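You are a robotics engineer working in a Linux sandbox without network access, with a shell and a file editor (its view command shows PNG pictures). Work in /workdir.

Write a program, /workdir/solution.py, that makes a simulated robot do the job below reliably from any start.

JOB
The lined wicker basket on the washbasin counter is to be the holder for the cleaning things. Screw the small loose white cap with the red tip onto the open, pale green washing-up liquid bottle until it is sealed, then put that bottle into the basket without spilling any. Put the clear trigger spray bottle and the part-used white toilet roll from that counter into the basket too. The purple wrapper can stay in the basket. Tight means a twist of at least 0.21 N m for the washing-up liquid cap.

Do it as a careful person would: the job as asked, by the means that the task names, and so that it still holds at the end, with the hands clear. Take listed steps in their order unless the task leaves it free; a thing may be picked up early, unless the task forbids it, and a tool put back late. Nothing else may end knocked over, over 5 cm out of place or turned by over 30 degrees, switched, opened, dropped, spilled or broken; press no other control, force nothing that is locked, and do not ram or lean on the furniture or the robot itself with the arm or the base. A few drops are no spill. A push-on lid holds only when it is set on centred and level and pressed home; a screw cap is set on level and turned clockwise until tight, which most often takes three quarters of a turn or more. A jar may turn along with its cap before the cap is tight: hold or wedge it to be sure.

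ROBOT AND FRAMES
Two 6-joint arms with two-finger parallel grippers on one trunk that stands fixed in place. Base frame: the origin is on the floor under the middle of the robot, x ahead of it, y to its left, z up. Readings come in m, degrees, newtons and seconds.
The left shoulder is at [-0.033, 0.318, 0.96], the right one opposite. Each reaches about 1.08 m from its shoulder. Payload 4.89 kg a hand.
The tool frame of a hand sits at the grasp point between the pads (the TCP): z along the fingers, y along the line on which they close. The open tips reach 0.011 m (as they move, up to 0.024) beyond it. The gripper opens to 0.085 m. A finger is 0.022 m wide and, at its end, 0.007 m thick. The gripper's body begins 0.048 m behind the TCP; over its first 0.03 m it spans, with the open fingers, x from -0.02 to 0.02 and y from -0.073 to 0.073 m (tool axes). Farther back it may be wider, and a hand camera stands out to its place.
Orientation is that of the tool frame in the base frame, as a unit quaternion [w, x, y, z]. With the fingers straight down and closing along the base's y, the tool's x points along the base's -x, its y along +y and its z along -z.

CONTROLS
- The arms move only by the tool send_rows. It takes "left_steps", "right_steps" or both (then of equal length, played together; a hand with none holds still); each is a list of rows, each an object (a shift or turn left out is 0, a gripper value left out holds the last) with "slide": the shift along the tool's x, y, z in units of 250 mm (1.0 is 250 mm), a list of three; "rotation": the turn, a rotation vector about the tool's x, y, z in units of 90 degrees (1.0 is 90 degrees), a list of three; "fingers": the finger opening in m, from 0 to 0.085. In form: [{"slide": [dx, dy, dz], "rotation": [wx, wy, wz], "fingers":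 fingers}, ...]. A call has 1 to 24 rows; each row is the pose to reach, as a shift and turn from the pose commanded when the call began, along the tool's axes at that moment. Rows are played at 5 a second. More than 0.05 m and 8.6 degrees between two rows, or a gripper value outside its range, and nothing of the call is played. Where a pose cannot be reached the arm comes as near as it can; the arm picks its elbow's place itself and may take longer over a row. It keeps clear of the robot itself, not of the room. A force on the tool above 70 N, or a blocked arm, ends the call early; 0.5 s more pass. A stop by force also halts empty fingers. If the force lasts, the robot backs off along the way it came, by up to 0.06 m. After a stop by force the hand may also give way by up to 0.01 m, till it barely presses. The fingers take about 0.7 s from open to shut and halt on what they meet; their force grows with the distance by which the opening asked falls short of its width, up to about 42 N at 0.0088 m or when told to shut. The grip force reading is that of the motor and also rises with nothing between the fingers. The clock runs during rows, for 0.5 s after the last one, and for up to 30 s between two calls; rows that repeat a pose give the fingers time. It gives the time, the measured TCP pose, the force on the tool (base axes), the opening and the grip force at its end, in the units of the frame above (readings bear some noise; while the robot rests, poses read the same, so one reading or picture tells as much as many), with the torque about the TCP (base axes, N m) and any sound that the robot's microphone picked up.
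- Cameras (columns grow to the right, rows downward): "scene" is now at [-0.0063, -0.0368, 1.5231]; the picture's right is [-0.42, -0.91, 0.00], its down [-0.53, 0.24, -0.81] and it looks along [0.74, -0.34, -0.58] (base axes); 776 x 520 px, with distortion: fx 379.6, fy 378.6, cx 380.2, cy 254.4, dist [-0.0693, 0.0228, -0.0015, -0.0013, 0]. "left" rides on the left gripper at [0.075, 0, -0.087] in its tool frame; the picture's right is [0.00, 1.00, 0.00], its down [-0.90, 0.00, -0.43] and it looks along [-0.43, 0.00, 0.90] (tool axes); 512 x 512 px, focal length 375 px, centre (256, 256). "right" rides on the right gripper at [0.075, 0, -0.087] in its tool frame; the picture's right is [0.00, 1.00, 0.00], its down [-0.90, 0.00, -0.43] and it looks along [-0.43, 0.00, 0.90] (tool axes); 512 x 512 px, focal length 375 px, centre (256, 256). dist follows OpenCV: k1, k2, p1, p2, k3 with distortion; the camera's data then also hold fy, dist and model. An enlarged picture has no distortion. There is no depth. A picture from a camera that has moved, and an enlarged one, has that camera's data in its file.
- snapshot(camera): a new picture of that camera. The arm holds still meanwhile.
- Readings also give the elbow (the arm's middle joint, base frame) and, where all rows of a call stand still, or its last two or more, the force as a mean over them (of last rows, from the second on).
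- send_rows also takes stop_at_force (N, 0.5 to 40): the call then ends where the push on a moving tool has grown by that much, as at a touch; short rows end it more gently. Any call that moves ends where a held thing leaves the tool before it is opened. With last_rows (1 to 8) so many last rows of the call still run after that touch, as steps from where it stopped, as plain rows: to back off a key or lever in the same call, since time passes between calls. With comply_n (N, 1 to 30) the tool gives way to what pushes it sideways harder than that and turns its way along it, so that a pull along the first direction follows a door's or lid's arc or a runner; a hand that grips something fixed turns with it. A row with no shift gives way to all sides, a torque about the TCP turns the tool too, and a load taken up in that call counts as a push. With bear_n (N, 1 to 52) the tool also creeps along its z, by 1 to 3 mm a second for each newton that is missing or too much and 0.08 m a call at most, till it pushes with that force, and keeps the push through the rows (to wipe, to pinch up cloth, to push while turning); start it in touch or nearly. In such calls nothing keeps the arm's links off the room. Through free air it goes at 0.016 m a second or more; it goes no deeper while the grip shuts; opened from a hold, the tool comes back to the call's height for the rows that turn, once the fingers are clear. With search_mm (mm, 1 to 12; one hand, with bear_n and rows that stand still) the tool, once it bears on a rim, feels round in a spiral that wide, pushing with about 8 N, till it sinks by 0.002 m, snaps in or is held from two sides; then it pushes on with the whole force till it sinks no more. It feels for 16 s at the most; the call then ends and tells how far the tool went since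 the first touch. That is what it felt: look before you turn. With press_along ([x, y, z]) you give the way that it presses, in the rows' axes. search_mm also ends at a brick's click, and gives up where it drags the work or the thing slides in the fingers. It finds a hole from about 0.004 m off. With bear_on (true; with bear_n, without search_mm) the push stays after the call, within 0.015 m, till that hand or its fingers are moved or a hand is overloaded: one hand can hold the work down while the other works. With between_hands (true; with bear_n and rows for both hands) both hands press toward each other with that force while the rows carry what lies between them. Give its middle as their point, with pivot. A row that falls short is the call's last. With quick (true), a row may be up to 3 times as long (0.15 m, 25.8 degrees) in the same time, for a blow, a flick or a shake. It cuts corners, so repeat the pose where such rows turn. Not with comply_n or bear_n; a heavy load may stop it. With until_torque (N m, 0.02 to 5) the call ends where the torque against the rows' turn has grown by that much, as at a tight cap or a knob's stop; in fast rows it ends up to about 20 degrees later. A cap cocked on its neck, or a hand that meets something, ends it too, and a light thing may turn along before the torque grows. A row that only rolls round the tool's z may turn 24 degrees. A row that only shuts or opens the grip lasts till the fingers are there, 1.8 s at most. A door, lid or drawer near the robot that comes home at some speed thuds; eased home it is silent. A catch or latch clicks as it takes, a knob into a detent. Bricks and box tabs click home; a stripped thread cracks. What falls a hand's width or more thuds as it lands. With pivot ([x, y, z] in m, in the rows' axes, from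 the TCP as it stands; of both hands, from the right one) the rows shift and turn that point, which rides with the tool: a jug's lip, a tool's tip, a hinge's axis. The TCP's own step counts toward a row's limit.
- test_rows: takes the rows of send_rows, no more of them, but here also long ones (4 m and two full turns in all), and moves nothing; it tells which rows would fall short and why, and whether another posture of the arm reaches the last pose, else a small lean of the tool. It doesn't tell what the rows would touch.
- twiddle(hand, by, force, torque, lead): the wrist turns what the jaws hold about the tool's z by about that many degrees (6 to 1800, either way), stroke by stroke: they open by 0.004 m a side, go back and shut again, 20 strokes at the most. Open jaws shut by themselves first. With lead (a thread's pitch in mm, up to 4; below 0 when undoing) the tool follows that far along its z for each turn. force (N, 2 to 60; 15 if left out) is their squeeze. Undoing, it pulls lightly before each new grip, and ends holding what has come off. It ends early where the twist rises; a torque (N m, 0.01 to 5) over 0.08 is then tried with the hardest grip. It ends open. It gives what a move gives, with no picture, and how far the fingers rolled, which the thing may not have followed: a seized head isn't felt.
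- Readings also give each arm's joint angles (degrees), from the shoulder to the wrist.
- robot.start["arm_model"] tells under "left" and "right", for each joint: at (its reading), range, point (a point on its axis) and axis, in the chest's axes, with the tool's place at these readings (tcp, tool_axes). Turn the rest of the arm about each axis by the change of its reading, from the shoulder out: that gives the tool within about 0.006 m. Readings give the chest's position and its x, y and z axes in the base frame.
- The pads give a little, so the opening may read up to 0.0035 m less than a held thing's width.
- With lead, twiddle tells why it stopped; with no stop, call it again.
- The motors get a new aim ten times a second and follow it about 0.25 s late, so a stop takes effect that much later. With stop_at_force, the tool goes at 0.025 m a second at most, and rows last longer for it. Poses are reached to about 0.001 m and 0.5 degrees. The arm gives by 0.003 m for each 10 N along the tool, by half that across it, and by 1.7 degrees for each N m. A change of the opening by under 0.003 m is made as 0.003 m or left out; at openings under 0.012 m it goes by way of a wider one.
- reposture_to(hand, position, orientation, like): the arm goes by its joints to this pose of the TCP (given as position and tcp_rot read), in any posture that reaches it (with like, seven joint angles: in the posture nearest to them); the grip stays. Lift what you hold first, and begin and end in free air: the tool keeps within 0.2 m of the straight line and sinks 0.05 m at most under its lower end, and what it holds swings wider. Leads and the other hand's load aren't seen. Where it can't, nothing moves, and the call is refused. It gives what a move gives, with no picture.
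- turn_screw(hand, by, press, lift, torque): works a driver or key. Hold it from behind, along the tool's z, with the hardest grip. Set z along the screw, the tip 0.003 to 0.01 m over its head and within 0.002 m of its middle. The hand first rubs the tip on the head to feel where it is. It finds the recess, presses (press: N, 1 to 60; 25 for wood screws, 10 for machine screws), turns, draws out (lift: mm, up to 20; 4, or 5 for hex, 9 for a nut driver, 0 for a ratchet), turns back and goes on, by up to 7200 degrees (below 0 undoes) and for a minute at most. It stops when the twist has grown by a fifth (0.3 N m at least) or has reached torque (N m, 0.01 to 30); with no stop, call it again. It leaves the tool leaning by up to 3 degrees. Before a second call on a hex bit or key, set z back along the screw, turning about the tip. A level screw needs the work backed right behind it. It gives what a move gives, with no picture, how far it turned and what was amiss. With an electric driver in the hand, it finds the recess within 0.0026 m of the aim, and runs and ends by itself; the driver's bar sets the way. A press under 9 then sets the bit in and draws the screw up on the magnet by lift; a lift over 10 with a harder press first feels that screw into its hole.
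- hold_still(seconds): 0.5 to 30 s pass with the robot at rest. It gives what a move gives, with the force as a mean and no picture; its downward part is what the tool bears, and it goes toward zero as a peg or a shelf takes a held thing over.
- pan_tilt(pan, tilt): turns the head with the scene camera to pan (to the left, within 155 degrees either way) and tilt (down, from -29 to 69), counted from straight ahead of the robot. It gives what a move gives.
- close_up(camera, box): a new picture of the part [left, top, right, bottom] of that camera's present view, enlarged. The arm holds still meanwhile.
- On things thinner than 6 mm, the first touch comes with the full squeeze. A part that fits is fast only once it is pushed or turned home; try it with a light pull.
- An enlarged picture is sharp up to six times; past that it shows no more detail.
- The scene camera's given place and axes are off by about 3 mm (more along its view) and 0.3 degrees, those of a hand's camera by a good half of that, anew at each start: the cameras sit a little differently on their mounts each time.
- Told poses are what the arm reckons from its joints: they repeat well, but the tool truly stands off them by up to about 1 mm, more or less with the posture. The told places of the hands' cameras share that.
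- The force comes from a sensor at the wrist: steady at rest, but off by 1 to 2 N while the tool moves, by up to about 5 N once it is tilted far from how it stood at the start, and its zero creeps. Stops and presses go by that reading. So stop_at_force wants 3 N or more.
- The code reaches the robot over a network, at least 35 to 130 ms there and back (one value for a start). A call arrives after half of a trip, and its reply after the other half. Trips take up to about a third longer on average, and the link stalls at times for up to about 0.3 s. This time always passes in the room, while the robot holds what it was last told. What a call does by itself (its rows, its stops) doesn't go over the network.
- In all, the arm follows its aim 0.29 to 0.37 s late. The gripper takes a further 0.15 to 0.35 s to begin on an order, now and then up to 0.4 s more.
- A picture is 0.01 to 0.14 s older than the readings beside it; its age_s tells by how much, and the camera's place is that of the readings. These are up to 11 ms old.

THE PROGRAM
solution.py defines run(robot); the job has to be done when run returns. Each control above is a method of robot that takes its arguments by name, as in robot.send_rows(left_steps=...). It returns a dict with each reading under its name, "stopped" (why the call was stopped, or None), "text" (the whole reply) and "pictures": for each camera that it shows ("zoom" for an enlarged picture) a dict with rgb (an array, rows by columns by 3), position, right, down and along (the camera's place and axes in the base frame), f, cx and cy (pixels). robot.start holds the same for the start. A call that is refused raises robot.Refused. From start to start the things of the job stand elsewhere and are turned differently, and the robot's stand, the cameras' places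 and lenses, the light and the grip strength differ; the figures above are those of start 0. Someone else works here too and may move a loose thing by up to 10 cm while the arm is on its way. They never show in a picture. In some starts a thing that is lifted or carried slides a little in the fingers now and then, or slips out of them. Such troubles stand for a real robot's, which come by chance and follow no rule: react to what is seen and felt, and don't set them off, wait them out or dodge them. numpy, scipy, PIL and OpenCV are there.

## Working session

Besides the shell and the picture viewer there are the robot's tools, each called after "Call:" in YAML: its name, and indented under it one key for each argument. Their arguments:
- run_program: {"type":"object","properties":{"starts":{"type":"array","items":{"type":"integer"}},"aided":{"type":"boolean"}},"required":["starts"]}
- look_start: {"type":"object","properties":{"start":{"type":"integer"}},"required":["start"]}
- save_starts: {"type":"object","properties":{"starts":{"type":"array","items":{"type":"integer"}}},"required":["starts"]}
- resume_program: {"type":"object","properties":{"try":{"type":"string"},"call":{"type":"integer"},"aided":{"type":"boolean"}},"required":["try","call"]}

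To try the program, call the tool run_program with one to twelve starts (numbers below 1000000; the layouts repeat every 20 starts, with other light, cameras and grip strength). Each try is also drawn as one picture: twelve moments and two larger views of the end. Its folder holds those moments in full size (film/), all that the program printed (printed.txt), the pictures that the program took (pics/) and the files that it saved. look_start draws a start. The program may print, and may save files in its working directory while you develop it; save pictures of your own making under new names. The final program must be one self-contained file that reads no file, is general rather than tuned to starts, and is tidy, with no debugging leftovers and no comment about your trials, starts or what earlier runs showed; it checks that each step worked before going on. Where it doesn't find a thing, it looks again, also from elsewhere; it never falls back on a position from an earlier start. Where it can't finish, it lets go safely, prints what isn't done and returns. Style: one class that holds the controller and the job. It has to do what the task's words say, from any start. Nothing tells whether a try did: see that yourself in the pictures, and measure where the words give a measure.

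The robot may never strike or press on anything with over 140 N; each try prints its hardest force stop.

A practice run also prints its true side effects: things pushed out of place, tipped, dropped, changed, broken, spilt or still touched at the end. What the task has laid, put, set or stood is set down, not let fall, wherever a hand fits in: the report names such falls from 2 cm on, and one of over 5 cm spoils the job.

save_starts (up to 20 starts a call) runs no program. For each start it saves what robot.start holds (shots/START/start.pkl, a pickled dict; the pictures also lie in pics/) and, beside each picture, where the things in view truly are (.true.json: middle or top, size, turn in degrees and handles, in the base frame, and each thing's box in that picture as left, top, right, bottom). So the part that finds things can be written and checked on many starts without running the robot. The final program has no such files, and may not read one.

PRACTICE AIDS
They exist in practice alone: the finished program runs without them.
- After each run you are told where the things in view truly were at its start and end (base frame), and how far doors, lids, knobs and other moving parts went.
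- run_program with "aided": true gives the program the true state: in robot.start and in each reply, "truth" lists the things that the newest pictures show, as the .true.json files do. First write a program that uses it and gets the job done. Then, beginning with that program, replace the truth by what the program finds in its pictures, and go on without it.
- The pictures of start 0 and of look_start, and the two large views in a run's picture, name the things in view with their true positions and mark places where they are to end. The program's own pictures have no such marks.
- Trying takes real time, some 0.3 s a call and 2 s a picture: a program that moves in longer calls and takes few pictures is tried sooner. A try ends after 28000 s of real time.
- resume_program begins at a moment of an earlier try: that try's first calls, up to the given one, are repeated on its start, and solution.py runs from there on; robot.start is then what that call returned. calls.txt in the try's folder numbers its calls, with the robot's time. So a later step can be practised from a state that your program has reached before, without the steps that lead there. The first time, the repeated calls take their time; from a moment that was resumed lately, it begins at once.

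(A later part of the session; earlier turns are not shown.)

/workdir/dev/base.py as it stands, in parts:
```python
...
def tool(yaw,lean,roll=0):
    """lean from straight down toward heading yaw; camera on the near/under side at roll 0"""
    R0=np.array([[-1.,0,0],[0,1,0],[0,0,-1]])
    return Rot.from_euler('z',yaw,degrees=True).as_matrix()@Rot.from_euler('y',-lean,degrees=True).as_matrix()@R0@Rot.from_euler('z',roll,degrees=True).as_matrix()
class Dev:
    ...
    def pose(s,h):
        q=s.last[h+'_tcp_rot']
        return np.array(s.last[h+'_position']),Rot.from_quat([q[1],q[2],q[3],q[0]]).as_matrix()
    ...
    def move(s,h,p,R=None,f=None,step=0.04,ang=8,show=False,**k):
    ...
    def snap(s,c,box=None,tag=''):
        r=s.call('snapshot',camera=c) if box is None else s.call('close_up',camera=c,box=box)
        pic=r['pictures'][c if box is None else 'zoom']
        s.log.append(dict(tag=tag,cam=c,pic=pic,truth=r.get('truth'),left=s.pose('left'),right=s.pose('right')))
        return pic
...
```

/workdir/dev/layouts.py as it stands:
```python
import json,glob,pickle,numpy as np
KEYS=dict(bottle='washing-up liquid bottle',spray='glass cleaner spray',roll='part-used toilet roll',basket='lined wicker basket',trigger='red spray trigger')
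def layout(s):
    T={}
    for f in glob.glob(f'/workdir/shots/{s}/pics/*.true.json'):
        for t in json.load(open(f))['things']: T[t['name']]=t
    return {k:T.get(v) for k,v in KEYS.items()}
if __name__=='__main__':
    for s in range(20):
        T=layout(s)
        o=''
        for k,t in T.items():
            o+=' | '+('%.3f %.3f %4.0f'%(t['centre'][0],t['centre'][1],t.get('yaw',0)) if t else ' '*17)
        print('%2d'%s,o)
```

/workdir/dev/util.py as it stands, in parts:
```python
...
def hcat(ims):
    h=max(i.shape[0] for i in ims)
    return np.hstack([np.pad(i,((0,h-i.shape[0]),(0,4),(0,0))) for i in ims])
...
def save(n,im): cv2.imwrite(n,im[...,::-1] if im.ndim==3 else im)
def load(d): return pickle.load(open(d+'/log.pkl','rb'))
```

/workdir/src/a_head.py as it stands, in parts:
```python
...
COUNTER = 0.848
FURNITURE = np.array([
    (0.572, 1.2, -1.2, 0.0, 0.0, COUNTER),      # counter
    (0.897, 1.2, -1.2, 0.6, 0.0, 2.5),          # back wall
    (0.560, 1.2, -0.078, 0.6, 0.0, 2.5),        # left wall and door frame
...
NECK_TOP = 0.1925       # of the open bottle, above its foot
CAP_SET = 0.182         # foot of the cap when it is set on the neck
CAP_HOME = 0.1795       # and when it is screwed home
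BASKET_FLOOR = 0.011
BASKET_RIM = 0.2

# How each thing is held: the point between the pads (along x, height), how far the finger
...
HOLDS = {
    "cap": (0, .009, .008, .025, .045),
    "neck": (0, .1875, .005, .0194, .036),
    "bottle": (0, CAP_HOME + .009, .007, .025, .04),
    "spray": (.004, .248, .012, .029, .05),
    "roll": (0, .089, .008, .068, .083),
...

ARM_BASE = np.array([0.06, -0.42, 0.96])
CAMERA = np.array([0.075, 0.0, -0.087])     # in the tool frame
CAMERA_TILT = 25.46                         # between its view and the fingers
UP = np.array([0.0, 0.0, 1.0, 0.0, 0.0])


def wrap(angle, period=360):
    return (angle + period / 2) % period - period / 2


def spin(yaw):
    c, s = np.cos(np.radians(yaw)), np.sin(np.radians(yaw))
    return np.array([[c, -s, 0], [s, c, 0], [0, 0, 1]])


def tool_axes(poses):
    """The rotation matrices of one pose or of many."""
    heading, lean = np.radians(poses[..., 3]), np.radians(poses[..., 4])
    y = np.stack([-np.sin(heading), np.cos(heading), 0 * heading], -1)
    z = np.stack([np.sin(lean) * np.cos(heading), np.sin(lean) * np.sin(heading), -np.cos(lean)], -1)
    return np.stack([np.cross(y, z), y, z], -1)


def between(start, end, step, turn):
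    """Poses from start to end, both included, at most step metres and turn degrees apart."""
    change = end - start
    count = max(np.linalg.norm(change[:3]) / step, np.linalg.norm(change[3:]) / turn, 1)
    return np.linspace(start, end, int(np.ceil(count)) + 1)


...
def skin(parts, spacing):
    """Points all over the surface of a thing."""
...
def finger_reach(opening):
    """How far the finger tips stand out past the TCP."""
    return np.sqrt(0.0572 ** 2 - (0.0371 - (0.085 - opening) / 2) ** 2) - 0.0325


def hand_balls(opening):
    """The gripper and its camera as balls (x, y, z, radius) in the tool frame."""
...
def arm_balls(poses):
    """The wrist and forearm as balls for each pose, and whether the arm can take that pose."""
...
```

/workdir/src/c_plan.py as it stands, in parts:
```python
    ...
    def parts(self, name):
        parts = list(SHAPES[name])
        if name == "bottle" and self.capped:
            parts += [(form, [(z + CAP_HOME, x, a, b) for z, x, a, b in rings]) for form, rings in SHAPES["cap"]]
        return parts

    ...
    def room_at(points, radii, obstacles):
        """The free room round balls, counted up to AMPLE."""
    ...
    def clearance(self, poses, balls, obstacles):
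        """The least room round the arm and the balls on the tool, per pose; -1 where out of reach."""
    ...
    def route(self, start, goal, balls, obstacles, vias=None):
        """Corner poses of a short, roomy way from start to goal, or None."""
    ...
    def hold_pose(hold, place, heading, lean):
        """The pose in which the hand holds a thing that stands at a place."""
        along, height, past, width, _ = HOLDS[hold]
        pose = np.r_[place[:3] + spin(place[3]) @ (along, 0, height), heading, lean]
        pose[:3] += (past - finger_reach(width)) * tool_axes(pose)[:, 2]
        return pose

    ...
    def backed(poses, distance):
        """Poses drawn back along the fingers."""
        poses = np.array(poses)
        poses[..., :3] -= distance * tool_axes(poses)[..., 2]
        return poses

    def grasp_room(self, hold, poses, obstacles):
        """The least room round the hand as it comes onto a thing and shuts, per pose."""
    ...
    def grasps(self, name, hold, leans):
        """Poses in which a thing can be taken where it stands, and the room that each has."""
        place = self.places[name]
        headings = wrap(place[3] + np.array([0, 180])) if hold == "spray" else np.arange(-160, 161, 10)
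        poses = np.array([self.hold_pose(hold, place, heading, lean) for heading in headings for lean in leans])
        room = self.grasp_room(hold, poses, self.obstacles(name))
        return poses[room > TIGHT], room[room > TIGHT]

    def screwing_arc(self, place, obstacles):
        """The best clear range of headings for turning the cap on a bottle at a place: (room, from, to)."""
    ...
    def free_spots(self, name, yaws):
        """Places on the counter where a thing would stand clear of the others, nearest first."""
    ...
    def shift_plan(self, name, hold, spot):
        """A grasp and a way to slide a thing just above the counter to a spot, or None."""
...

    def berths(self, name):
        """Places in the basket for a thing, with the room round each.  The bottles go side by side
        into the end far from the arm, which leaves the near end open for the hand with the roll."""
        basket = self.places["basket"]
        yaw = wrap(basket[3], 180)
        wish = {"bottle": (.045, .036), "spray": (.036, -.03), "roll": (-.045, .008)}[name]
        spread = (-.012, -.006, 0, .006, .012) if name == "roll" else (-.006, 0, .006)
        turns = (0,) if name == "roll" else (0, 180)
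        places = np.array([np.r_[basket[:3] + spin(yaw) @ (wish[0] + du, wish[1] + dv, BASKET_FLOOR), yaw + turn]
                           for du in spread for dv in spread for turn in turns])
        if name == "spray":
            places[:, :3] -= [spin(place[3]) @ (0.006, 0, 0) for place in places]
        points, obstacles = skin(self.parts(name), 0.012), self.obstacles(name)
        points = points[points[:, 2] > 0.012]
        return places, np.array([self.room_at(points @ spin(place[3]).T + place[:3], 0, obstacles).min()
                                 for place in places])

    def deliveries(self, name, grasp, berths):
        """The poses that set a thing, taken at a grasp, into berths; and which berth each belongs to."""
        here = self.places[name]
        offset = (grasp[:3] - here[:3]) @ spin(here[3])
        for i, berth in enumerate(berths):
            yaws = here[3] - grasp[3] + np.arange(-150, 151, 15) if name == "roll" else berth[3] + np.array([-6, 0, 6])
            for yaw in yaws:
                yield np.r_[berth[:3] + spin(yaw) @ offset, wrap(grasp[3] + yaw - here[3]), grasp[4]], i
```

Call:
resume_program:
  try: "runs/005_start3"
  call: 13
  aided: true

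```text
start 3: the program ran to its end; ended at 75 s after 58 calls; force stops 0; side effects: dish soap/cap is still touched; picture: runs/013_start3/film.png
truly, at the start (base frame, m): washing-up liquid bottle middle [0.817, -0.377, 0.944], turned -130.0 degrees; lined wicker basket middle [0.76, -0.189, 0.948], turned -5.0 degrees; glass cleaner spray middle [0.753, -0.473, 0.978], turned -8.0 degrees; part-used toilet roll middle [0.653, -0.366, 0.896], turned 124.0 degrees; dark teal towel middle [0.494, 0.343, 1.288], its own corners [[0.61, 0.317, 0.894], [0.386, 0.372, 0.886], [0.362, 0.341, 1.283], [0.593, 0.292, 1.274]], 7% lying open
truly, at the end (base frame, m): washing-up liquid bottle middle [0.807, -0.377, 0.96], turned -130.0 degrees; lined wicker basket middle [0.76, -0.189, 0.948], turned -5.0 degrees; glass cleaner spray middle [0.753, -0.473, 0.978], turned -8.0 degrees; part-used toilet roll middle [0.653, -0.366, 0.896], turned 124.0 degrees; washing-up liquid cap middle [0.808, -0.377, 1.066], turned -150.0 degrees; purple toilet roll pack middle [0.761, -0.181, 0.922]; dark teal towel middle [0.494, 0.343, 1.288], its own corners [[0.61, 0.317, 0.894], [0.386, 0.372, 0.886], [0.362, 0.341, 1.283], [0.593, 0.292, 1.274]], 7% lying open
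truly, parts that move: red spray trigger turns from 0 (shut) to 22 (open) degrees: -0 at the start, -0 to -0 on the way, -0 at the end; hot tap knob turns from 0 (shut) to 90 (open) degrees: 0 at the start, 0 to 0 on the way, 0 at the end; blue tap lever turns from 0 (shut) to 90 (open) degrees: 0 at the start, 0 to 0 on the way, 0 at the end; hand soap pump slides from 0 (shut) to 12 (open) mm: -0 at the start, -0 to -0 on the way, -0 at the end
0.944], 0), ([0.816, -0.375, 1.05], 0)]
send_rows STOPPED stopped in row 11 (right hand): the force on the tool changed by as much as was asked; the commanded pose now lies on the row's line, as far along as the tool got
  short by 0.0094 at [ 0.8168 -0.379   1.048 ]
(0, -0.002) [-0.7 -1.5  0.4] [-0.2, -0.2, -1.7] [0.04, -0.01, 0.02] [([0.816, -0.379, 0.944], 0), ([0.816, -0.379, 1.05], 0)]
send_rows STOPPED stopped in row 12 (right hand): the force on the tool changed by as much as was asked; the commanded pose now lies on the row's line, as far along as the tool got
  short by 0.0091 at [ 0.8198 -0.377   1.048 ]
(0.003, 0) [ 3.3 -0.4  0.1] [-0.4, 0.0, -2.0] [0.0, -0.06, 0.02] [([0.819, -0.377, 0.944], 0), ([0.82, -0.378, 1.05], 0)]
send_rows STOPPED stopped in row 12 (right hand): the force on the tool changed by as much as was asked; the commanded pose now lies on the row's line, as far along as the tool got
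  short by 0.0093 at [ 0.8138 -0.377   1.048 ]
(-0.003, 0) [-2.6  0.2  0.3] [-0.1, 0.0, -1.8] [0.02, -0.01, 0.02] [([0.813, -0.377, 0.944], 0), ([0.814, -0.377, 1.05], 0)]
send_rows STOPPED stopped in row 11 (right hand): the force on the tool changed by as much as was asked; the commanded pose now lies on the row's line, as far along as the tool got
  short by 0.0091 at [ 0.8168 -0.373   1.048 ]
(0, 0.004) [0.3 4.2 0.1] [0.0, 0.0, -2.0] [0.02, 0.02, 0.01] [([0.817, -0.373, 0.944], 0), ([0.817, -0.373, 1.05], 0)]
send_rows STOPPED stopped in row 12 (right hand): the force on the tool changed by as much as was asked; the commanded pose now lies on the row's line, as far along as the tool got
  short by 0.0089 at [ 0.8168 -0.381   1.048 ]
(0, -0.004) [ 0.6 -4.  -0.1] [-0.3, -0.1, -2.5] [0.03, -0.03, 0.01] [([0.817, -0.381, 0.944], 0), ([0.817, -0.381, 1.05], 0)]
send_rows STOPPED stopped in row 12 (right hand): the force on the tool changed by as much as was asked; the commanded pose now lies on the row's line, as far along as the tool got
  short by 0.009 at [ 0.8228 -0.377   1.048 ]
(0.006, 0) [6.  0.2 0. ] [-0.4, -0.3, -2.0] [0.07, -0.05, 0.0] [([0.822, -0.378, 0.944], 0), ([0.823, -0.377, 1.05], 0)]
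send_rows STOPPED stopped in row 11 (right hand): the force on the tool changed by as much as was asked; the commanded pose now lies on the row's line, as far along as the tool got
  short by 0.0092 at [ 0.8088 -0.377   1.048 ]
(-0.008, 0) [-7.8  0.3  0.2] [-0.4, -0.5, -2.5] [0.08, -0.06, 0.01] [([0.809, -0.376, 0.944], 0), ([0.809, -0.377, 1.05], 0)]
```

```bash
cd /workdir && grep -v STOPPED runs/013_start3/printed.txt | grep -v short | cut -c1-200; ls src; python3 - <<'E'
import sys; sys.path.insert(0,'dev')
from util import *
L=load('runs/013_start3')
save('tmp/a.png',hcat([l['pic']['rgb'][::-1,::-1] for l in L[:3]]))
E
```

```text
(0, 0) [-0.5  0.3  0. ] [-0.3, 0.1, 0.6] [0.02, 0.01, 0.02] [([0.815, -0.377, 0.944], 0), ([0.816, -0.377, 1.05], 0)]
(0.0015, 0) [ 1.7 -0.2  0. ] [0.0, 0.0, -2.2] [0.0, 0.0, 0.01] [([0.818, -0.377, 0.944], 0), ([0.818, -0.377, 1.05], 0)]
(-0.0015, 0) [-1.4 -0.2  0. ] [-0.4, 0.0, -1.5] [-0.01, -0.04, 0.02] [([0.814, -0.377, 0.944], 0), ([0.815, -0.377, 1.05], 0)]
(0, 0.002) [-0.2  2.3  0. ] [-0.3, 0.0, -1.7] [0.01, -0.03, 0.01] [([0.816, -0.375, 0.944], 0), ([0.816, -0.375, 1.05], 0)]
(0, -0.002) [-0.7 -1.5  0.4] [-0.2, -0.2, -1.7] [0.04, -0.01, 0.02] [([0.816, -0.379, 0.944], 0), ([0.816, -0.379, 1.05], 0)]
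(0.003, 0) [ 3.3 -0.4  0.1] [-0.4, 0.0, -2.0] [0.0, -0.06, 0.02] [([0.819, -0.377, 0.944], 0), ([0.82, -0.378, 1.05], 0)]
(-0.003, 0) [-2.6  0.2  0.3] [-0.1, 0.0, -1.8] [0.02, -0.01, 0.02] [([0.813, -0.377, 0.944], 0), ([0.814, -0.377, 1.05], 0)]
(0, 0.004) [0.3 4.2 0.1] [0.0, 0.0, -2.0] [0.02, 0.02, 0.01] [([0.817, -0.373, 0.944], 0), ([0.817, -0.373, 1.05], 0)]
(0, -0.004) [ 0.6 -4.  -0.1] [-0.3, -0.1, -2.5] [0.03, -0.03, 0.01] [([0.817, -0.381, 0.944], 0), ([0.817, -0.381, 1.05], 0)]
(0.006, 0) [6.  0.2 0. ] [-0.4, -0.3, -2.0] [0.07, -0.05, 0.0] [([0.822, -0.378, 0.944], 0), ([0.823, -0.377, 1.05], 0)]
(-0.008, 0) [-7.8  0.3  0.2] [-0.4, -0.5, -2.5] [0.08, -0.06, 0.01] [([0.809, -0.376, 0.944], 0), ([0.809, -0.377, 1.05], 0)]
a_head.py
c_plan.py
```

View /workdir/tmp/a.png

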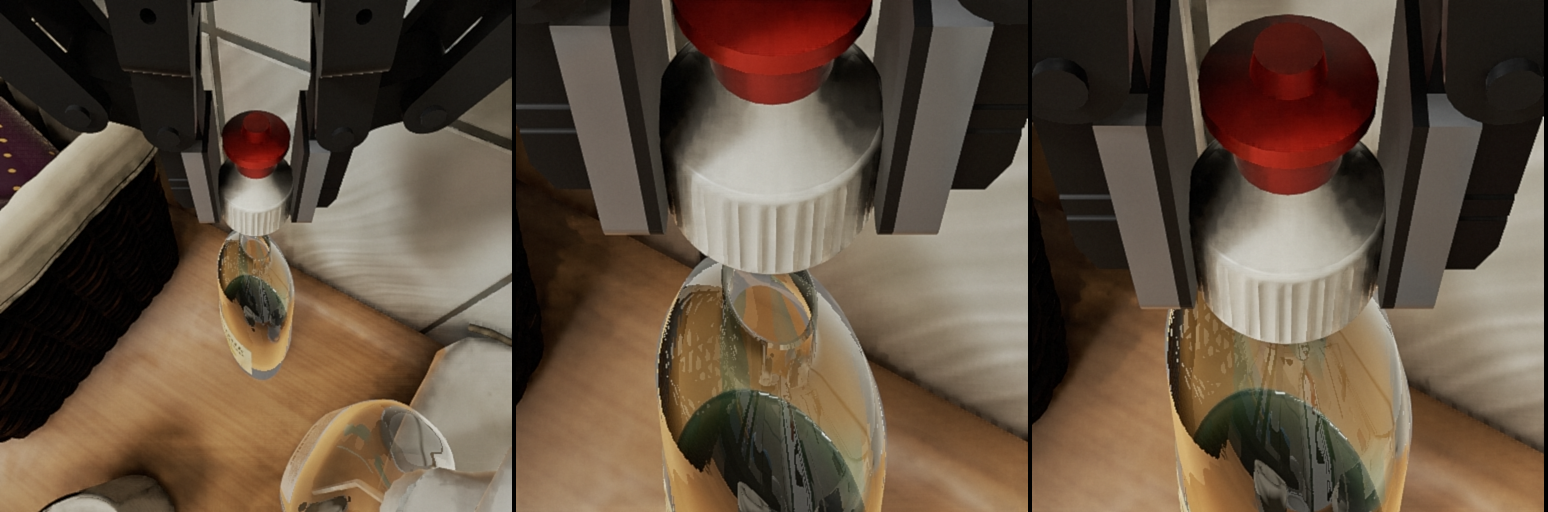

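```bash
cd /workdir && cat dev/base.py > solution.py && cat >> solution.py <<'E'
def run(robot):
    np.set_printoptions(precision=1,suppress=True)
    d=Dev(robot)
    R=tool(30,0)
    c=np.array([0.8163,-0.377]); out=[]
    for off in [(0,.007),(-.006,0),(0,-.005),(.004,0),(0,.0035),(-.003,0),(0,-.0025),(.002,0),(0,.0015)]:
        p=np.r_[c+off,1.074]
        d.move('right',p,R); d.move('right',p,R)
        r=d.last=robot.send_rows(right_steps=[dict(slide=[0,0,.002*i/.25]) for i in range(1,14)],stop_at_force=3)
        z=d.pose('right')[0]
        pic=d.snap('right',[156,200,356,400],tag='touch'); b=[t for t in d.log[-1]['truth'] if 'washing' in t['name']]
        print(off,(z-np.r_[c,1.057])*1000,r['right_ft_force'],r['right_moment'],[(t['centre'],t['tilt']) for t in b])
        if z[2]<1.06: break
        d.move('right',p,R)
    d.save()
E
```

```text
(no output)
```

Call:
resume_program:
  try: "runs/005_start3"
  call: 13
  aided: true

```text
start 3: the program ran to its end; ended at 53 s after 44 calls; force stops 0; side effects: dish soap/cap is still touched; picture: runs/014_start3/film.png
truly, at the start (base frame, m): washing-up liquid bottle middle [0.817, -0.377, 0.944], turned -130.0 degrees; lined wicker basket middle [0.76, -0.189, 0.948], turned -5.0 degrees; glass cleaner spray middle [0.753, -0.473, 0.978], turned -8.0 degrees; part-used toilet roll middle [0.653, -0.366, 0.896], turned 124.0 degrees; dark teal towel middle [0.494, 0.343, 1.288], its own corners [[0.61, 0.317, 0.894], [0.386, 0.372, 0.886], [0.362, 0.341, 1.283], [0.593, 0.292, 1.274]], 7% lying open
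truly, at the end (base frame, m): washing-up liquid bottle middle [0.817, -0.376, 0.944], turned -135.0 degrees; lined wicker basket middle [0.76, -0.189, 0.948], turned -5.0 degrees; glass cleaner spray middle [0.753, -0.473, 0.978], turned -8.0 degrees; part-used toilet roll middle [0.653, -0.366, 0.896], turned 124.0 degrees; washing-up liquid cap middle [0.816, -0.376, 1.05], turned -150.0 degrees; purple toilet roll pack middle [0.761, -0.181, 0.922]; dark teal towel middle [0.494, 0.343, 1.288], its own corners [[0.61, 0.317, 0.894], [0.386, 0.372, 0.886], [0.362, 0.341, 1.283], [0.593, 0.292, 1.274]], 7% lying open; blue tap lever middle [0.849, -0.704, 1.248], turned to 0.0 degrees (shut 0.0, open 90.0)
truly, parts that move: red spray trigger turns from 0 (shut) to 22 (open) degrees: -0 at the start, -0 to -0 on the way, -0 at the end; blue tap lever turns from 0 (shut) to 90 (open) degrees: 0 at the start, 0 to 0 on the way, 0 at the end
(0, 0.007) [0.5 7.2 9.6] [-0.6, -0.3, 0.6] [0.06, -0.07, 0.02] [([0.817, -0.377, 0.944], 0), ([0.816, -0.37, 1.06], 0)]
(-0.006, 0) [-5.8  0.4  9.6] [-0.7, 0.0, 0.7] [0.03, -0.07, 0.01] [([0.817, -0.377, 0.944], 0), ([0.81, -0.377, 1.06], 0)]
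(0, -0.005) [ 0.1 -4.7  9.4] [-0.6, -0.1, 0.7] [0.0, -0.05, 0.01] [([0.817, -0.377, 0.944], 0), ([0.816, -0.382, 1.059], 0)]
(0.004, 0) [ 4.6 -0.5  9.5] [-0.2, 0.1, 0.5] [0.01, -0.01, 0.02] [([0.817, -0.377, 0.944], 0), ([0.82, -0.378, 1.059], 1)]
(0, 0.0035) [-0.6  3.1  9.5] [-0.1, -0.1, 0.2] [0.02, 0.02, 0.01] [([0.817, -0.377, 0.944], 0), ([0.815, -0.374, 1.059], 0)]
(-0.003, 0) [-3.2  0.   9.5] [-0.3, -0.2, 0.9] [0.04, 0.0, 0.02] [([0.817, -0.377, 0.944], 0), ([0.813, -0.377, 1.06], 0)]
(0, -0.0025) [ 0.4 -2.5  9.7] [-0.4, 0.0, 0.7] [0.0, -0.02, 0.02] [([0.817, -0.377, 0.944], 0), ([0.816, -0.38, 1.06], 0)]
(0.002, 0) [2.  0.3 9.4] [-0.7, -0.2, 0.3] [-0.02, -0.05, 0.01] [([0.817, -0.377, 0.944], 0), ([0.818, -0.377, 1.059], 0)]
(0, 0.0015) [0.5 1.  0.2] [-0.1, -0.2, 0.4] [-0.01, -0.05, 0.02] [([0.817, -0.376, 0.944], 0), ([0.816, -0.376, 1.05], 0)]
```

```bash
cd /workdir && python3 - <<'E'
s=open('src/a_head.py').read()
s=s.replace('''UP = np.array([0.0, 0.0, 1.0, 0.0, 0.0])
''','''UP = np.array([0.0, 0.0, 1.0, 0.0, 0.0])

AMPLE, SNUG, TIGHT = 0.025, 0.01, 0.002     # room that is plenty, wanted on the way, needed at a grasp
STAND_OFF = 0.05                            # from here the hand comes straight onto a thing
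SKIM = 0.005                                # height at which a thing is slid over the counter
REGRIP = 0.034                              # opening between two strokes on the cap
TWIST = 0.28                                # N m; the cap is tight from 0.21 on
''')
open('src/a_head.py','w').write(s)
s=open('src/c_plan.py').read()
i=s.index('    def berths(self')
s=s[:i]+'''    def berths(self, name):
        """Places in the basket for a thing, with the room round each.  The bottles go side by side
        into the end far from the arm, which leaves the near end open for the hand with the roll."""
        basket = self.places["basket"]
        yaw = basket[3]
        u, v = {"bottle": (.047, .037), "spray": (.037, -.031), "roll": (-.045, .008)}[name]
        spread = (-.012, -.006, 0, .006, .012) if name == "roll" else (-.006, 0, .006)
        places = np.array([np.r_[basket[:3] + spin(yaw) @ (u + du, v + dv, BASKET_FLOOR), yaw + turn]
                           for du in spread for dv in spread for turn in ((0,) if name == "roll" else (0, 180))])
        if name == "spray":
            places[:, :3] -= [spin(place[3]) @ (0.006, 0, 0) for place in places]
        points, obstacles = skin(self.parts(name), 0.012), self.obstacles(name)
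        points = points[points[:, 2] > 0.012]
        room = np.array([self.room_at(points @ spin(place[3]).T + place[:3], 0, obstacles).min() for place in places])
        if name == "roll":
            places, room = places[room > room.max() / 2], room[room > room.max() / 2]
            turns = np.arange(0, 360, 15)
        else:
            middle = np.argsort(np.linalg.norm(places[:, :2] - places[:, :2].mean(0), axis=1) / 4 - room)
            best = [next(i for i in middle if i % 2 == way) for way in (0, 1)]
            places, room, turns = places[best], room[best], (0, -6, 6)
        return np.array([place + (0, 0, 0, turn) for place in places for turn in turns]), np.repeat(room, len(turns))

    def delivery(self, name, grasp, berths, obstacles):
        """The best way to set a thing that was taken at a grasp into a berth: (room, pose, berth)."""
        here, (places, room) = self.places[name], berths
        offset = (grasp[:3] - here[:3]) @ spin(here[3])
        poses = np.array([np.r_[place[:3] + spin(place[3]) @ offset, wrap(grasp[3] + place[3] - here[3]), grasp[4]]
                          for place in places])
        room = np.where(arm_balls(poses + OVER_RIM * UP)[2], room + 0.004, -1)
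        for rise, opening in ((0, HOLDS[name][4]), (0, HOLDS[name][3]), (0.04, HOLDS[name][4]), (OVER_RIM, 0.04)):
            good = room > 0
            if good.any():
                room[good] = np.minimum(room[good], self.clearance(poses[good] + rise * UP, hand_balls(opening),
                                                                   obstacles))
        best = np.argmax(room - 1e-5 * np.abs(poses[:, 3]))
        return room[best], poses[best], places[best]

    def stow_grasp(self, name):
        """The grasp that leaves most room both on the counter and in the basket, or None."""
        leans = (-30, -20, -10, 0, 10, 20) if name == "roll" else (0, 10, 20, 30, 40, 50)
        poses, room = self.grasps(name, name, leans)
        merit = room.clip(None, 0.014) - 3e-5 * np.abs(poses[:, 4]) - 1e-5 * np.abs(poses[:, 3])
        berths, obstacles = self.berths(name), self.obstacles(name)
        best, tried = (0, None), set()
        for i in np.argsort(-merit):
            if merit[i] > best[0] and (name != "roll" or poses[i, 4] not in tried):
                tried.add(poses[i, 4])
                there = self.delivery(name, poses[i], berths, obstacles)[0]
                if there > 0 and min(merit[i], there + 0.001) > best[0]:
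                    best = min(merit[i], there + 0.001), poses[i]
        return best[1]

'''
open('src/c_plan.py','w').write(s)
s=open('src/a_head.py').read()
s=s.replace('''BASKET_RIM = 0.2
''','''OVER_RIM = 0.21         # lift from the basket's floor that clears its rim
''')
open('src/a_head.py','w').write(s)
E
cat > src/b_motion.py <<'E'
class CleaningThings:
    """The controller of the right hand and the job that it does."""

    def __init__(self, robot):
        self.robot = robot
        self.state = robot.start
        self.places = {}
        self.capped = False
        self.sealed = False
        self.stowed = set()
        self.held = None            # (name, hold, pose at which it was taken)
        self.opening = 0.085

    # ------------------------------------------------------------------ motion

    def call(self, control, **arguments):
        self.state = getattr(self.robot, control)(**arguments)
        return self.state

    def tool(self, hand="right"):
        w, x, y, z = self.state[hand + "_tcp_rot"]
        return np.array(self.state[hand + "_position"]), Rotation.from_quat((x, y, z, w)).as_matrix()

    def pose(self, hand="right"):
        position, axes = self.tool(hand)
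        heading = np.degrees(np.arctan2(-axes[0, 1], axes[1, 1]))
        return np.r_[position, heading, np.degrees(np.arctan2(axes[:, 2] @ spin(heading)[:, 0], -axes[2, 2]))]

    def play(self, poses, hand="right", **options):
        """Sends the hand through poses; tells why it was stopped, if it was."""
        for first in range(0, len(poses), 24):
            position, axes = self.tool(hand)
            rows = [{"slide": ((pose[:3] - position) @ axes / 0.25).tolist(),
                     "rotation": (Rotation.from_matrix(axes.T @ tool_axes(pose)).as_rotvec(degrees=True) / 90).tolist()}
                    for pose in poses[first:first + 24]]
            if self.call("send_rows", **{hand + "_steps": rows}, **options)["stopped"]:
                return self.state["stopped"]
        return None

    def move(self, goal, step=0.025, hand="right"):
        """Goes straight to a pose, easing in and out."""
        start = self.pose(hand)
        share = np.linspace(0, 1, len(between(start, goal, step, 5)) + 1)[1:, None]
        stopped = self.play(start + (goal - start) * share ** 2 * (3 - 2 * share), hand)
        if stopped or np.linalg.norm(self.pose(hand)[:3] - goal[:3]) > 0.006:
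            raise RuntimeError(f"the hand was held up on its way ({stopped})")

    def settle(self, goal):
        """Goes to a pose and takes out what it is still off."""
        self.move(goal)
        if np.linalg.norm(self.pose()[:3] - goal[:3]) > 0.0003:
            self.play([goal])

    def feel(self, goal, force, step=0.005):
        """Creeps straight toward a pose; tells whether something stopped the hand."""
        return bool(self.play(between(self.pose(), goal, step, 2)[1:], stop_at_force=force))

    def grip(self, opening):
        self.opening = opening
        self.call("send_rows", right_steps=[{"fingers": opening}])
        return self.state["right_grip_width"]

    def balls(self):
        """The hand as it is now, with what it holds."""
        balls = hand_balls(np.clip(self.state["right_grip_width"], 0, 0.085))
        if self.held:
            name, _, grasp = self.held
            balls = np.vstack([balls, self.load(name, self.places[name], grasp)])
        return balls

    def surroundings(self):
        return self.obstacles(*(self.held or ())[:1])

    def travel(self, goal):
        """Goes to a pose round all that is known to be in the way."""
        way = self.route(self.pose(), goal, self.balls(), self.surroundings())
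        if way is None:
            raise RuntimeError("there is no clear way for the hand")
        for corner in way[1:]:
            self.move(corner, 0.018 if self.held else 0.028)

E
cat > src/e_job.py <<'E'
    # ------------------------------------------------------------------ handling

    def take(self, name, hold, grasp):
        """Takes hold of a thing where it stands."""
        width, opening = HOLDS[hold][3:]
        self.grip(opening)
        self.travel(self.backed(grasp, STAND_OFF))
        self.confirm(name)
        if self.feel(grasp, 5):
            self.move(self.backed(grasp, STAND_OFF))
            raise RuntimeError(f"the fingers met something on their way onto the {name}")
        self.settle(grasp)
        if abs(self.grip(width - SQUEEZE[hold]) - width) > 0.006:
            self.grip(opening)
            self.move(self.backed(grasp, STAND_OFF))
            raise RuntimeError(f"the fingers missed the {name}")
        self.held = name, hold, self.pose()

    def check_held(self):
        name, hold, _ = self.held
        if self.state["right_grip_width"] < HOLDS[hold][3] - 0.006:
            self.held = None
            raise RuntimeError(f"the {name} has slipped out of the fingers")

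    def let_go(self):
        """Opens the fingers round the thing that has been set down and notes where it is now."""
        name, hold, grasp = self.held
        pose, place = self.pose(), self.places[name]
        turn = pose[3] - grasp[3]
        self.places[name] = np.r_[pose[:3] + spin(turn) @ (place[:3] - grasp[:3]), place[3] + turn]
        self.grip(HOLDS[hold][4])
        self.held = None

    def shift(self, name, hold, spots):
        """Slides a thing over the counter to the first of the spots that it can be taken to."""
        for spot in itertools.islice(spots, 12):
            plan = self.shift_plan(name, hold, spot)
            if plan:
                self.take(name, hold, plan[0])
                for corner in plan[1]:
                    self.move(corner, 0.008)
                    self.check_held()
                self.feel(plan[1][-1] - (SKIM + 0.003) * UP, 3, 0.002)
                self.let_go()
                self.move(self.backed(self.pose(), STAND_OFF))
                return True
        return False

    # ------------------------------------------------------------------ the job

    def make_room(self):
        """Slides the open bottle to where the hand can turn the cap on it."""
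        obstacles = self.obstacles("bottle", "cap")
        spots = (spot for spot in self.free_spots("bottle", [self.places["bottle"][3]])
                 if self.screwing_arc(spot, obstacles)[0] > 0.009)
        if not self.shift("bottle", "neck", spots):
            raise RuntimeError("the bottle stands where the hand cannot work on it")

    def set_cap_on(self, heading):
        """Takes the cap and lowers it onto the neck, trying round about while it lands on the rim."""
        poses, room = self.grasps("cap", "cap", (0,))
        if not len(poses):
            raise RuntimeError("the hand has no room at the cap")
        self.take("cap", "cap", poses[np.argmax(room - 5e-5 * np.abs(poses[:, 3]))])
        self.move(self.pose() + 0.03 * UP)
        height = self.held[2][2] - COUNTER
        over = np.r_[self.places["bottle"][:2], COUNTER + height + NECK_TOP, heading, 0]
        self.travel(over + 0.03 * UP)
        self.check_held()
        self.confirm("bottle")
        grid = [0.002 * np.array([i + j / 2, j * 0.866, 0, 0, 0]) for i in range(-3, 4) for j in range(-3, 4)]
        for offset in sorted(grid, key=np.linalg.norm)[:19]:
            self.settle(over + offset + 0.004 * UP)
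            if not self.feel(over + offset - (NECK_TOP - CAP_SET + 0.005) * UP, 3, 0.002):
                break
            if self.pose()[2] < over[2] - 0.006:
                self.places["bottle"][:2] = self.pose()[:2]
                del self.places["cap"]
                self.capped, self.held = True, None
                return
            self.move(self.pose() + 0.004 * UP)
        self.move(over + 0.03 * UP)
        raise RuntimeError("the cap did not go onto the neck")

    def bear(self, press, turns=(0, 0, 0), **options):
        """Presses on the cap and turns it clockwise through the given angles."""
        rows = [{"rotation": [0, 0, float(turn) / 90]} for turn in turns]
        return self.call("send_rows", right_steps=rows, bear_n=press, **options)["stopped"]

    def screw(self, first, last):
        """Turns the cap in strokes between two headings until it is tight.  The press on the cap holds
        the bottle fast on the counter, and grows where the bottle would turn along."""
        press, turned, twists = 16, 0, []
        while turned < 1080:
            self.grip(REGRIP)
            seat = self.places["bottle"] + (0, 0, max(CAP_SET - 0.003 * turned / 360, CAP_HOME), 0)
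            self.move(self.hold_pose("cap", seat, first, 0))
            zero = self.call("hold_still", seconds=0.5)["right_moment"][2]
            if abs(self.grip(0) - HOLDS["cap"][3]) > 0.004:
                self.grip(REGRIP)
                raise RuntimeError("the cap is not between the fingers")
            self.bear(press)
            if not twists and self.bear(press, np.linspace(0, first - last, 19)[1:], until_torque=0.1):
                press, twists = 30, [0]
                self.bear(press)
            while twists and self.pose()[3] > last + 3 and not self.sealed:
                self.bear(press, (2, 4, 4, 4))
                twists.append(self.state["right_moment"][2] - zero)
                print("   twist", round(twists[-1], 3), press, self.pose().round(4), self.state["right_ft_force"])  # DEV
                self.sealed = twists[-1] > TWIST
                if len(twists) > 3 and twists[-1] < twists[-4] + 0.03:
                    self.sealed |= press >= 46 and min(twists[-3:]) > 0.23
                    press = min(press + 8, 46)
            turned += first - self.pose()[3]
            print("  stroke", round(turned), self.pose().round(4), self.state["right_moment"], zero, self.state["right_grasp_force"])  # DEV
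            self.bear(1, (0,) * 5)
            self.places["bottle"][:2] = self.pose()[:2]
            if self.sealed:
                break
        self.grip(HOLDS["bottle"][4])
        self.move(self.backed(self.pose(), STAND_OFF))
        if not self.sealed:
            raise RuntimeError("the cap does not get tight")

    def seal(self):
        room, first, last = self.screwing_arc(self.places["bottle"], self.obstacles("bottle", "cap"))
        print("  arc", round(room, 4), first, last)  # DEV
        if room < 0.006:
            return self.make_room()
        if not self.capped:
            self.set_cap_on(first)
        else:
            self.grip(REGRIP)
            self.travel(self.hold_pose("cap", self.places["bottle"] + (0, 0, CAP_SET + STAND_OFF, 0), first, 0))
        self.screw(first, last)

    def stow(self, name):
        grasp = self.stow_grasp(name)
        print("  grasp", name, grasp)  # DEV
        if grasp is None:
            raise RuntimeError(f"the hand has no room at the {name}")
        self.take(name, name, grasp)
        print("  took", self.state["right_grip_width"], self.state["right_grasp_force"], self.state["right_ft_force"])  # DEV
        self.move(self.pose() + 0.02 * UP, 0.008)
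        print("  lifted", self.state["right_grip_width"], self.state["right_grasp_force"], self.state["right_ft_force"])  # DEV
        self.check_held()
        room, goal, berth = self.delivery(name, self.held[2], self.berths(name), self.obstacles(name))
        print("  goal", round(room, 4), goal, berth)  # DEV
        self.travel(goal + OVER_RIM * UP)
        self.check_held()
        self.feel(goal - 0.006 * UP, 5)
        print("  down", self.pose() - goal, self.state["right_ft_force"], self.state["right_grip_width"])  # DEV
        self.let_go()
        self.stowed.add(name)
        self.move(self.pose() + 0.06 * UP, 0.008)

    def run(self):
        self.move(np.array([0.3, 0.07, 1.15, 0, 0]), hand="left")
        troubles = 0
        while len(self.stowed) < 3 and troubles < 6:
            try:
                self.survey()
                if not self.sealed:
                    self.seal()
                else:
                    self.stow(next(name for name in ("bottle", "spray", "roll") if name not in self.stowed))
            except RuntimeError as trouble:
                print("Trouble:", trouble)
                troubles += 1
        self.survey()


def run(robot):
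    CleaningThings(robot).run()
E
python3 - <<'E'
s=open('/workdir/src/a_head.py').read()
s=s.replace('''
ARM_BASE =''','''SQUEEZE = {"cap": .025, "neck": .005, "bottle": .025, "spray": .029, "roll": .005}

ARM_BASE =''')
open('/workdir/src/a_head.py','w').write(s)
E
cat > src/d_aided.py <<'E'
    # ------------------------------------------------------------------ seeing (aided)
    def survey(self):
        if self.places:
            self.travel(np.array([0.55, -0.36, 1.28, 0, 17]))
        else:
            self.move(np.array([0.55, -0.36, 1.28, 0, 17]))
        T = self.robot.snapshot(camera="right")["truth"] + self.robot.snapshot(camera="scene")["truth"]
        keys = dict(bottle='liquid bottle', spray='glass cleaner', roll='part-used', basket='wicker')
        for k, v in keys.items():
            for t in T:
                if v in t['name']:
                    self.places[k] = np.array([*t['centre'][:2], t['foot_top_z'][0], t['yaw']], float)
                    if t['tilt'] > 1: print('  TILT', k, t['tilt'])
                    break
        self.places['basket'][3] = wrap(self.places['basket'][3], 180)
        if not self.capped:
            self.places['cap'] = np.array([.62, -.48, COUNTER, 0])
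        print('survey', {k: v.round(3).tolist() for k, v in self.places.items()})

    def confirm(self, name):
        pass

E
cat > dev/build.sh <<'E'
#!/bin/sh
# build.sh aided|real [out]
cd /workdir
D=src/d_see.py; [ "$1" = aided ] && D=src/d_aided.py
cat src/a_head.py src/b_motion.py src/c_plan.py $D src/e_job.py > ${2:-solution.py}
E
chmod +x dev/build.sh
cat > dev/fake.py <<'E'
"""kinematic stand-in for the robot, to try the planning offline"""
import sys,time,numpy as np
sys.path.insert(0,'/workdir/dev'); sys.path.insert(0,'/workdir/tmp')
import os; os.system('/workdir/dev/build.sh aided tmp/sol_aided.py')
import sol_aided as S
from layouts import layout
np.set_printoptions(precision=3,suppress=True,linewidth=160)
class J(S.CleaningThings):
    def __init__(s,places):
        class R: start={'right_grip_width':.085,'right_grasp_force':0,'right_ft_force':0}
        super().__init__(R); s.places=places; s.p=np.array([0.55,-0.36,1.28,0,17.]); s.minroom=1; s.log=[]
    def pose(s,hand='right'): return s.p.copy()
    def move(s,g,step=0,hand='right'):
        if hand=='right': s.p=np.array(g,float)
    def play(s,poses,**k): s.p=np.array(poses[-1])
    def feel(s,g,f,step=0):
        s.p=np.array(g,float)
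        if s.held and s.held[0]=='cap': s.p[2]+=.005; return True
        if s.held: s.p[2]+=.003 if f==3 else .006; return True
        return False
    def grip(s,o):
        s.state['right_grip_width']=o; return o
    def take(s,name,hold,grasp):
        s.grip(S.HOLDS[hold][4]); s.travel(s.backed(grasp,S.STAND_OFF)); s.p=grasp.copy(); s.grip(S.HOLDS[hold][3]); s.held=name,hold,grasp.copy()
        s.log.append('%s h%d l%d r%.0f'%(hold,grasp[3],grasp[4],1000*s.grasp_room(hold,grasp[None],s.obstacles(name))[0]))
    def let_go(s):
        n=s.held[0]; super().let_go(); s.log[-1]+=' > h%d r%.0f'%(s.p[3],1000*s.clearance(s.p,s.balls(),s.obstacles(n))[0])
        if n not in s.stowed and not s.sealed: s.log[-1]+=' at %s'%s.places[n][:2]
    def survey(s): s.travel(np.array([0.55,-0.36,1.28,0,17.]))
    def screw(s,a,b):
        s.log.append('arc %d..%d'%(a,b)); s.sealed=True; s.grip(.04); s.p=s.backed(s.p,.05)
def places_of(n):
    T=layout(n); P={k:np.array([*t['centre'][:2],S.COUNTER,t['yaw']],float) for k,t in T.items() if k!='trigger'}
    P['basket'][3]=S.wrap(P['basket'][3],180); P['cap']=np.array([.62,-.48,S.COUNTER,0]); return P
def trial(P,tag):
    j=J(P); t=time.time(); out=[]
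    S.print=lambda *a,**k: out.append(' '.join(map(str,a))) if 'Trouble' in str(a[0]) else None
    j.run(); print(tag,'%.0fs'%(time.time()-t),len(j.stowed),' | '.join(j.log),set(out) or '',flush=True)
if __name__=='__main__':
    for n in map(int,sys.argv[1:]): trial(places_of(n),n)
E
(python3 dev/fake.py 0 1 2 3 4 5 6 7 > tmp/f1.txt 2>&1 &) ; sleep 1; timeout 500 python3 dev/fake.py 8 9 11 14 15 17 19; cat tmp/f1.txt
```

```text
8 1s 0  {'Trouble: the hand has no room at the cap'}
9 2s 0 neck h-30 l15 r5 > h-30 r14 at [ 0.815 -0.365] {'Trouble: the hand has no room at the cap'}
11 1s 0 neck h0 l15 r25 > h0 r25 at [ 0.83 -0.35] {'Trouble: the hand has no room at the cap'}
14 1s 0 neck h-40 l30 r11 > h-40 r9 at [ 0.83  -0.365] {'Trouble: the hand has no room at the cap'}
15 1s 0  {'Trouble: the hand has no room at the cap'}
17 1s 0  {'Trouble: the hand has no room at the cap'}
19 1s 0 neck h0 l30 r23 > h0 r21 at [ 0.83 -0.38] {'Trouble: the hand has no room at the cap'}
0 1s 0  {'Trouble: the hand has no room at the cap'}
```

```bash
cd /workdir && python3 - <<'E'
s=open('src/a_head.py').read()
s=s.replace("    (0.572, 1.2, -1.2, 0.0, 0.0, COUNTER),      # counter\n","    (0.572, 1.2, -1.2, 0.0, 0.0, 0.828),        # cabinet; finger tips may come down to its top\n")
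s=s.replace('"cap": (0, .009, .008, .025, .045)','"cap": (0, .009, .007, .025, .045)')
open('src/a_head.py','w').write(s)
E
(python3 dev/fake.py 0 1 2 3 4 5 6 7 > tmp/f1.txt 2>&1 &) ; sleep 3; timeout 500 python3 dev/fake.py 8 9 11 14 15 17 19; sleep 20; cat tmp/f1.txt
```

```text
8 6s 3 cap h-40 l0 r21 | arc 110..20 | bottle h-80 l20 r16 > h53 r25 | spray h14 l30 r25 > h3 r25 | roll h0 l10 r25 > h23 r0 
9 12s 2 neck h-30 l15 r5 > h-30 r14 at [ 0.815 -0.365] | cap h-40 l0 r8 | arc 110..20 | bottle h-70 l20 r25 > h87 r25 | spray h14 l20 r25 > h0 r25 {'Trouble: the hand has no room at the roll'}
11 12s 2 neck h0 l15 r25 > h0 r25 at [ 0.83 -0.35] | cap h-30 l0 r9 | arc 40..-40 | bottle h-10 l20 r22 > h74 r25 | spray h18 l20 r25 > h1 r25 {'Trouble: the hand has no room at the roll'}
0 6s 3 cap h-50 l0 r22 | arc 40..-50 | bottle h0 l10 r25 > h-44 r23 | spray h5 l20 r25 > h0 r25 | roll h60 l10 r14 > h-1 r1 
1 26s 0  {'Trouble: the bottle stands where the hand cannot work on it'}
2 15s 2 neck h30 l15 r4 > h30 r6 at [ 0.815 -0.365] | cap h-50 l0 r22 | arc 110..20 | bottle h-40 l20 r23 > h74 r25 | spray h14 l30 r25 > h5 r25 {'Trouble: the hand has no room at the6 61s 0  {'Trouble: the bottle stands where the hand cannot work on it'}
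7 1s 0  {'Trouble: the hand has no room at the cap'}
has no room at the roll'}
4 8s 2 cap h30 l0 r6 | arc 40..-50 | bottle h-60 l10 r25 > h99 r25 | spray h14 l10 r25 > h0 r25 {'Trouble: the hand has no room at the roll'}Traceback (most recent call last):
  File "/workdir/dev/fake.py", line 40, in <module>
    for n in map(int,sys.argv[1:]): trial(places_of(n),n)
                                    ~~~~~^^^^^^^^^^^^^^^^
  File "/workdir/dev/fake.py", line 38, in trial
    j.run(); print(tag,'%.0fs'%(time.time()-t),len(j.stowed),' | '.join(j.log),set(out) or '',flush=True)
    ~~~~~^^
  File "/workdir/tmp/sol_aided.py", line 659, in run
    self.survey()
    ~~~~~~~~~~~^^
  File "/workdir/dev/fake.py", line 29, in survey
    def survey(s): s.travel(np.array([0.55,-0.36,1.28,0,17.]))
                   ~~~~~~~~^^^^^^^^^^^^^^^^^^^^^^^^^^^^^^^^^^^
  File "/workdir/tmp/sol_aided.py", line 260, in travel
    raise RuntimeError("there is no clear way for the hand")
RuntimeError: there is no clear way for the hand
```

```bash
cd /workdir && cat > tmp/rollopt.py <<'E'
import sys; sys.path.insert(0,'/workdir/dev')
from fake import *
P=places_of(0); b=P['basket']; b[3]=0
j=J(P); j.capped=True; del P['cap']; del P['roll']
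F=S.COUNTER+.011
def setup(flip,bu=.047,bv=.037,su=.037,sv=-.031):
    P['bottle']=np.r_[b[0]+bu,b[1]+bv,F,0]; P['spray']=np.r_[b[0]+su-.006*(1 if not flip else -1),b[1]+sv,F,180*flip]
    return j.obstacles()
for flip in (0,1):
    ob=setup(flip)
    for kind,w,op,off in (('out',.068,.077,0),('wall',.012,.024,.028),('wall',.012,.024,-.028)):
      for raise_ in (0,.008,.015):
        poses=[];meta=[]
        for u in (-.051,-.045):
          for v in (-.024,-.012,0,.012,.024):
            for h in range(-150,151,10):
              for l in (-30,-20,-10,0,10,20):
                p=np.r_[b[0]+u,b[1]+v,F+.091+raise_,h,l]; ax=S.tool_axes(p)
                p[:3]+=(.006-S.finger_reach(w))*ax[:,2]+off*ax[:,1]
                poses.append(p);meta.append((u,v,h,l))
        poses=np.array(poses); r=j.clearance(poses,S.hand_balls(op),ob)
        r=np.where(S.arm_balls(poses+.21*S.UP)[2],r,-1)
        o=np.argsort(-r)[:3]
        print(flip,kind,off,raise_,[(meta[i],round(r[i]*1000,1)) for i in o],flush=True)
E
timeout 550 python3 tmp/rollopt.py 2>&1 | sed 's/np.float64//g'
```

```text
0 out 0 0 [((-0.045, 0, 0, 10), (4.7)), ((-0.045, 0, -10, 10), (2.8)), ((-0.045, 0, 10, 10), (2.8))]
0 out 0 0.008 [((-0.051, 0, 0, 10), (5.6)), ((-0.045, 0, 0, 10), (5.4)), ((-0.051, 0, -10, 10), (4.7))]
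0 out 0 0.015 [((-0.051, 0, 0, 10), (6.6)), ((-0.045, 0, 0, 10), (6.1)), ((-0.051, 0, 10, 10), (5.1))]
0 wall 0.028 0 [((-0.045, -0.024, 0, 10), (6.6)), ((-0.045, -0.024, 10, 10), (5.6)), ((-0.051, -0.024, -10, 10), (5.2))]
0 wall 0.028 0.008 [((-0.045, -0.024, 10, 10), (9.7)), ((-0.051, -0.024, 20, 0), (8.4)), ((-0.051, -0.024, 0, 10), (8.4))]
0 wall 0.028 0.015 [((-0.045, -0.024, 10, 10), (12.8)), ((-0.051, -0.024, 0, 10), (11.3)), ((-0.051, -0.024, 10, 10), (10.8))]
0 wall -0.028 0 [((-0.045, 0.024, 0, 10), (6.6)), ((-0.045, 0.024, -10, 10), (5.6)), ((-0.051, 0.024, 10, 10), (5.2))]
0 wall -0.028 0.008 [((-0.051, 0.024, -10, 10), (7.3)), ((-0.051, 0.024, 0, 10), (7.0)), ((-0.051, 0.024, 10, 10), (6.0))]
0 wall -0.028 0.015 [((-0.051, 0.024, -10, 10), (9.7)), ((-0.051, 0.024, 10, 10), (6.8)), ((-0.051, 0.024, 0, 10), (6.8))]
1 out 0 0 [((-0.045, 0, 0, 10), (4.7)), ((-0.045, 0, -10, 10), (2.8)), ((-0.045, 0, 10, 10), (2.8))]
1 out 0 0.008 [((-0.051, 0, 0, 10), (5.6)), ((-0.045, 0, 0, 10), (5.4)), ((-0.051, 0, -10, 10), (4.7))]
1 out 0 0.015 [((-0.051, 0, 0, 10), (6.6)), ((-0.051, 0, 0, 0), (6.6)), ((-0.051, 0, 10, 0), (6.4))]
1 wall 0.028 0 [((-0.045, -0.024, 0, 10), (6.6)), ((-0.051, -0.024, 30, -10), (6.0)), ((-0.045, -0.024, 30, -10), (5.9))]
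1 wall 0.028 0.008 [((-0.045, -0.024, 10, 10), (9.7)), ((-0.051, -0.024, 10, 0), (9.4)), ((-0.051, -0.024, 20, 0), (9.3))]
1 wall 0.028 0.015 [((-0.051, -0.024, 10, 0), (13.0)), ((-0.045, -0.024, 10, 10), (12.8)), ((-0.051, -0.024, 0, 0), (12.8))]
1 wall -0.028 0 [((-0.045, 0.024, 0, 10), (6.6)), ((-0.051, 0.024, -30, -10), (6.0)), ((-0.045, 0.024, -10, 10), (5.6))]
1 wall -0.028 0.008 [((-0.045, 0.024, -10, 10), (9.7)), ((-0.051, 0.024, -10, 0), (9.4)), ((-0.051, 0.024, -20, 0), (9.3))]
1 wall -0.028 0.015 [((-0.045, 0.024, -10, 10), (12.8)), ((-0.051, 0.024, 0, 10), (11.3)), ((-0.051, 0.024, -20, 0), (11.1))]
```

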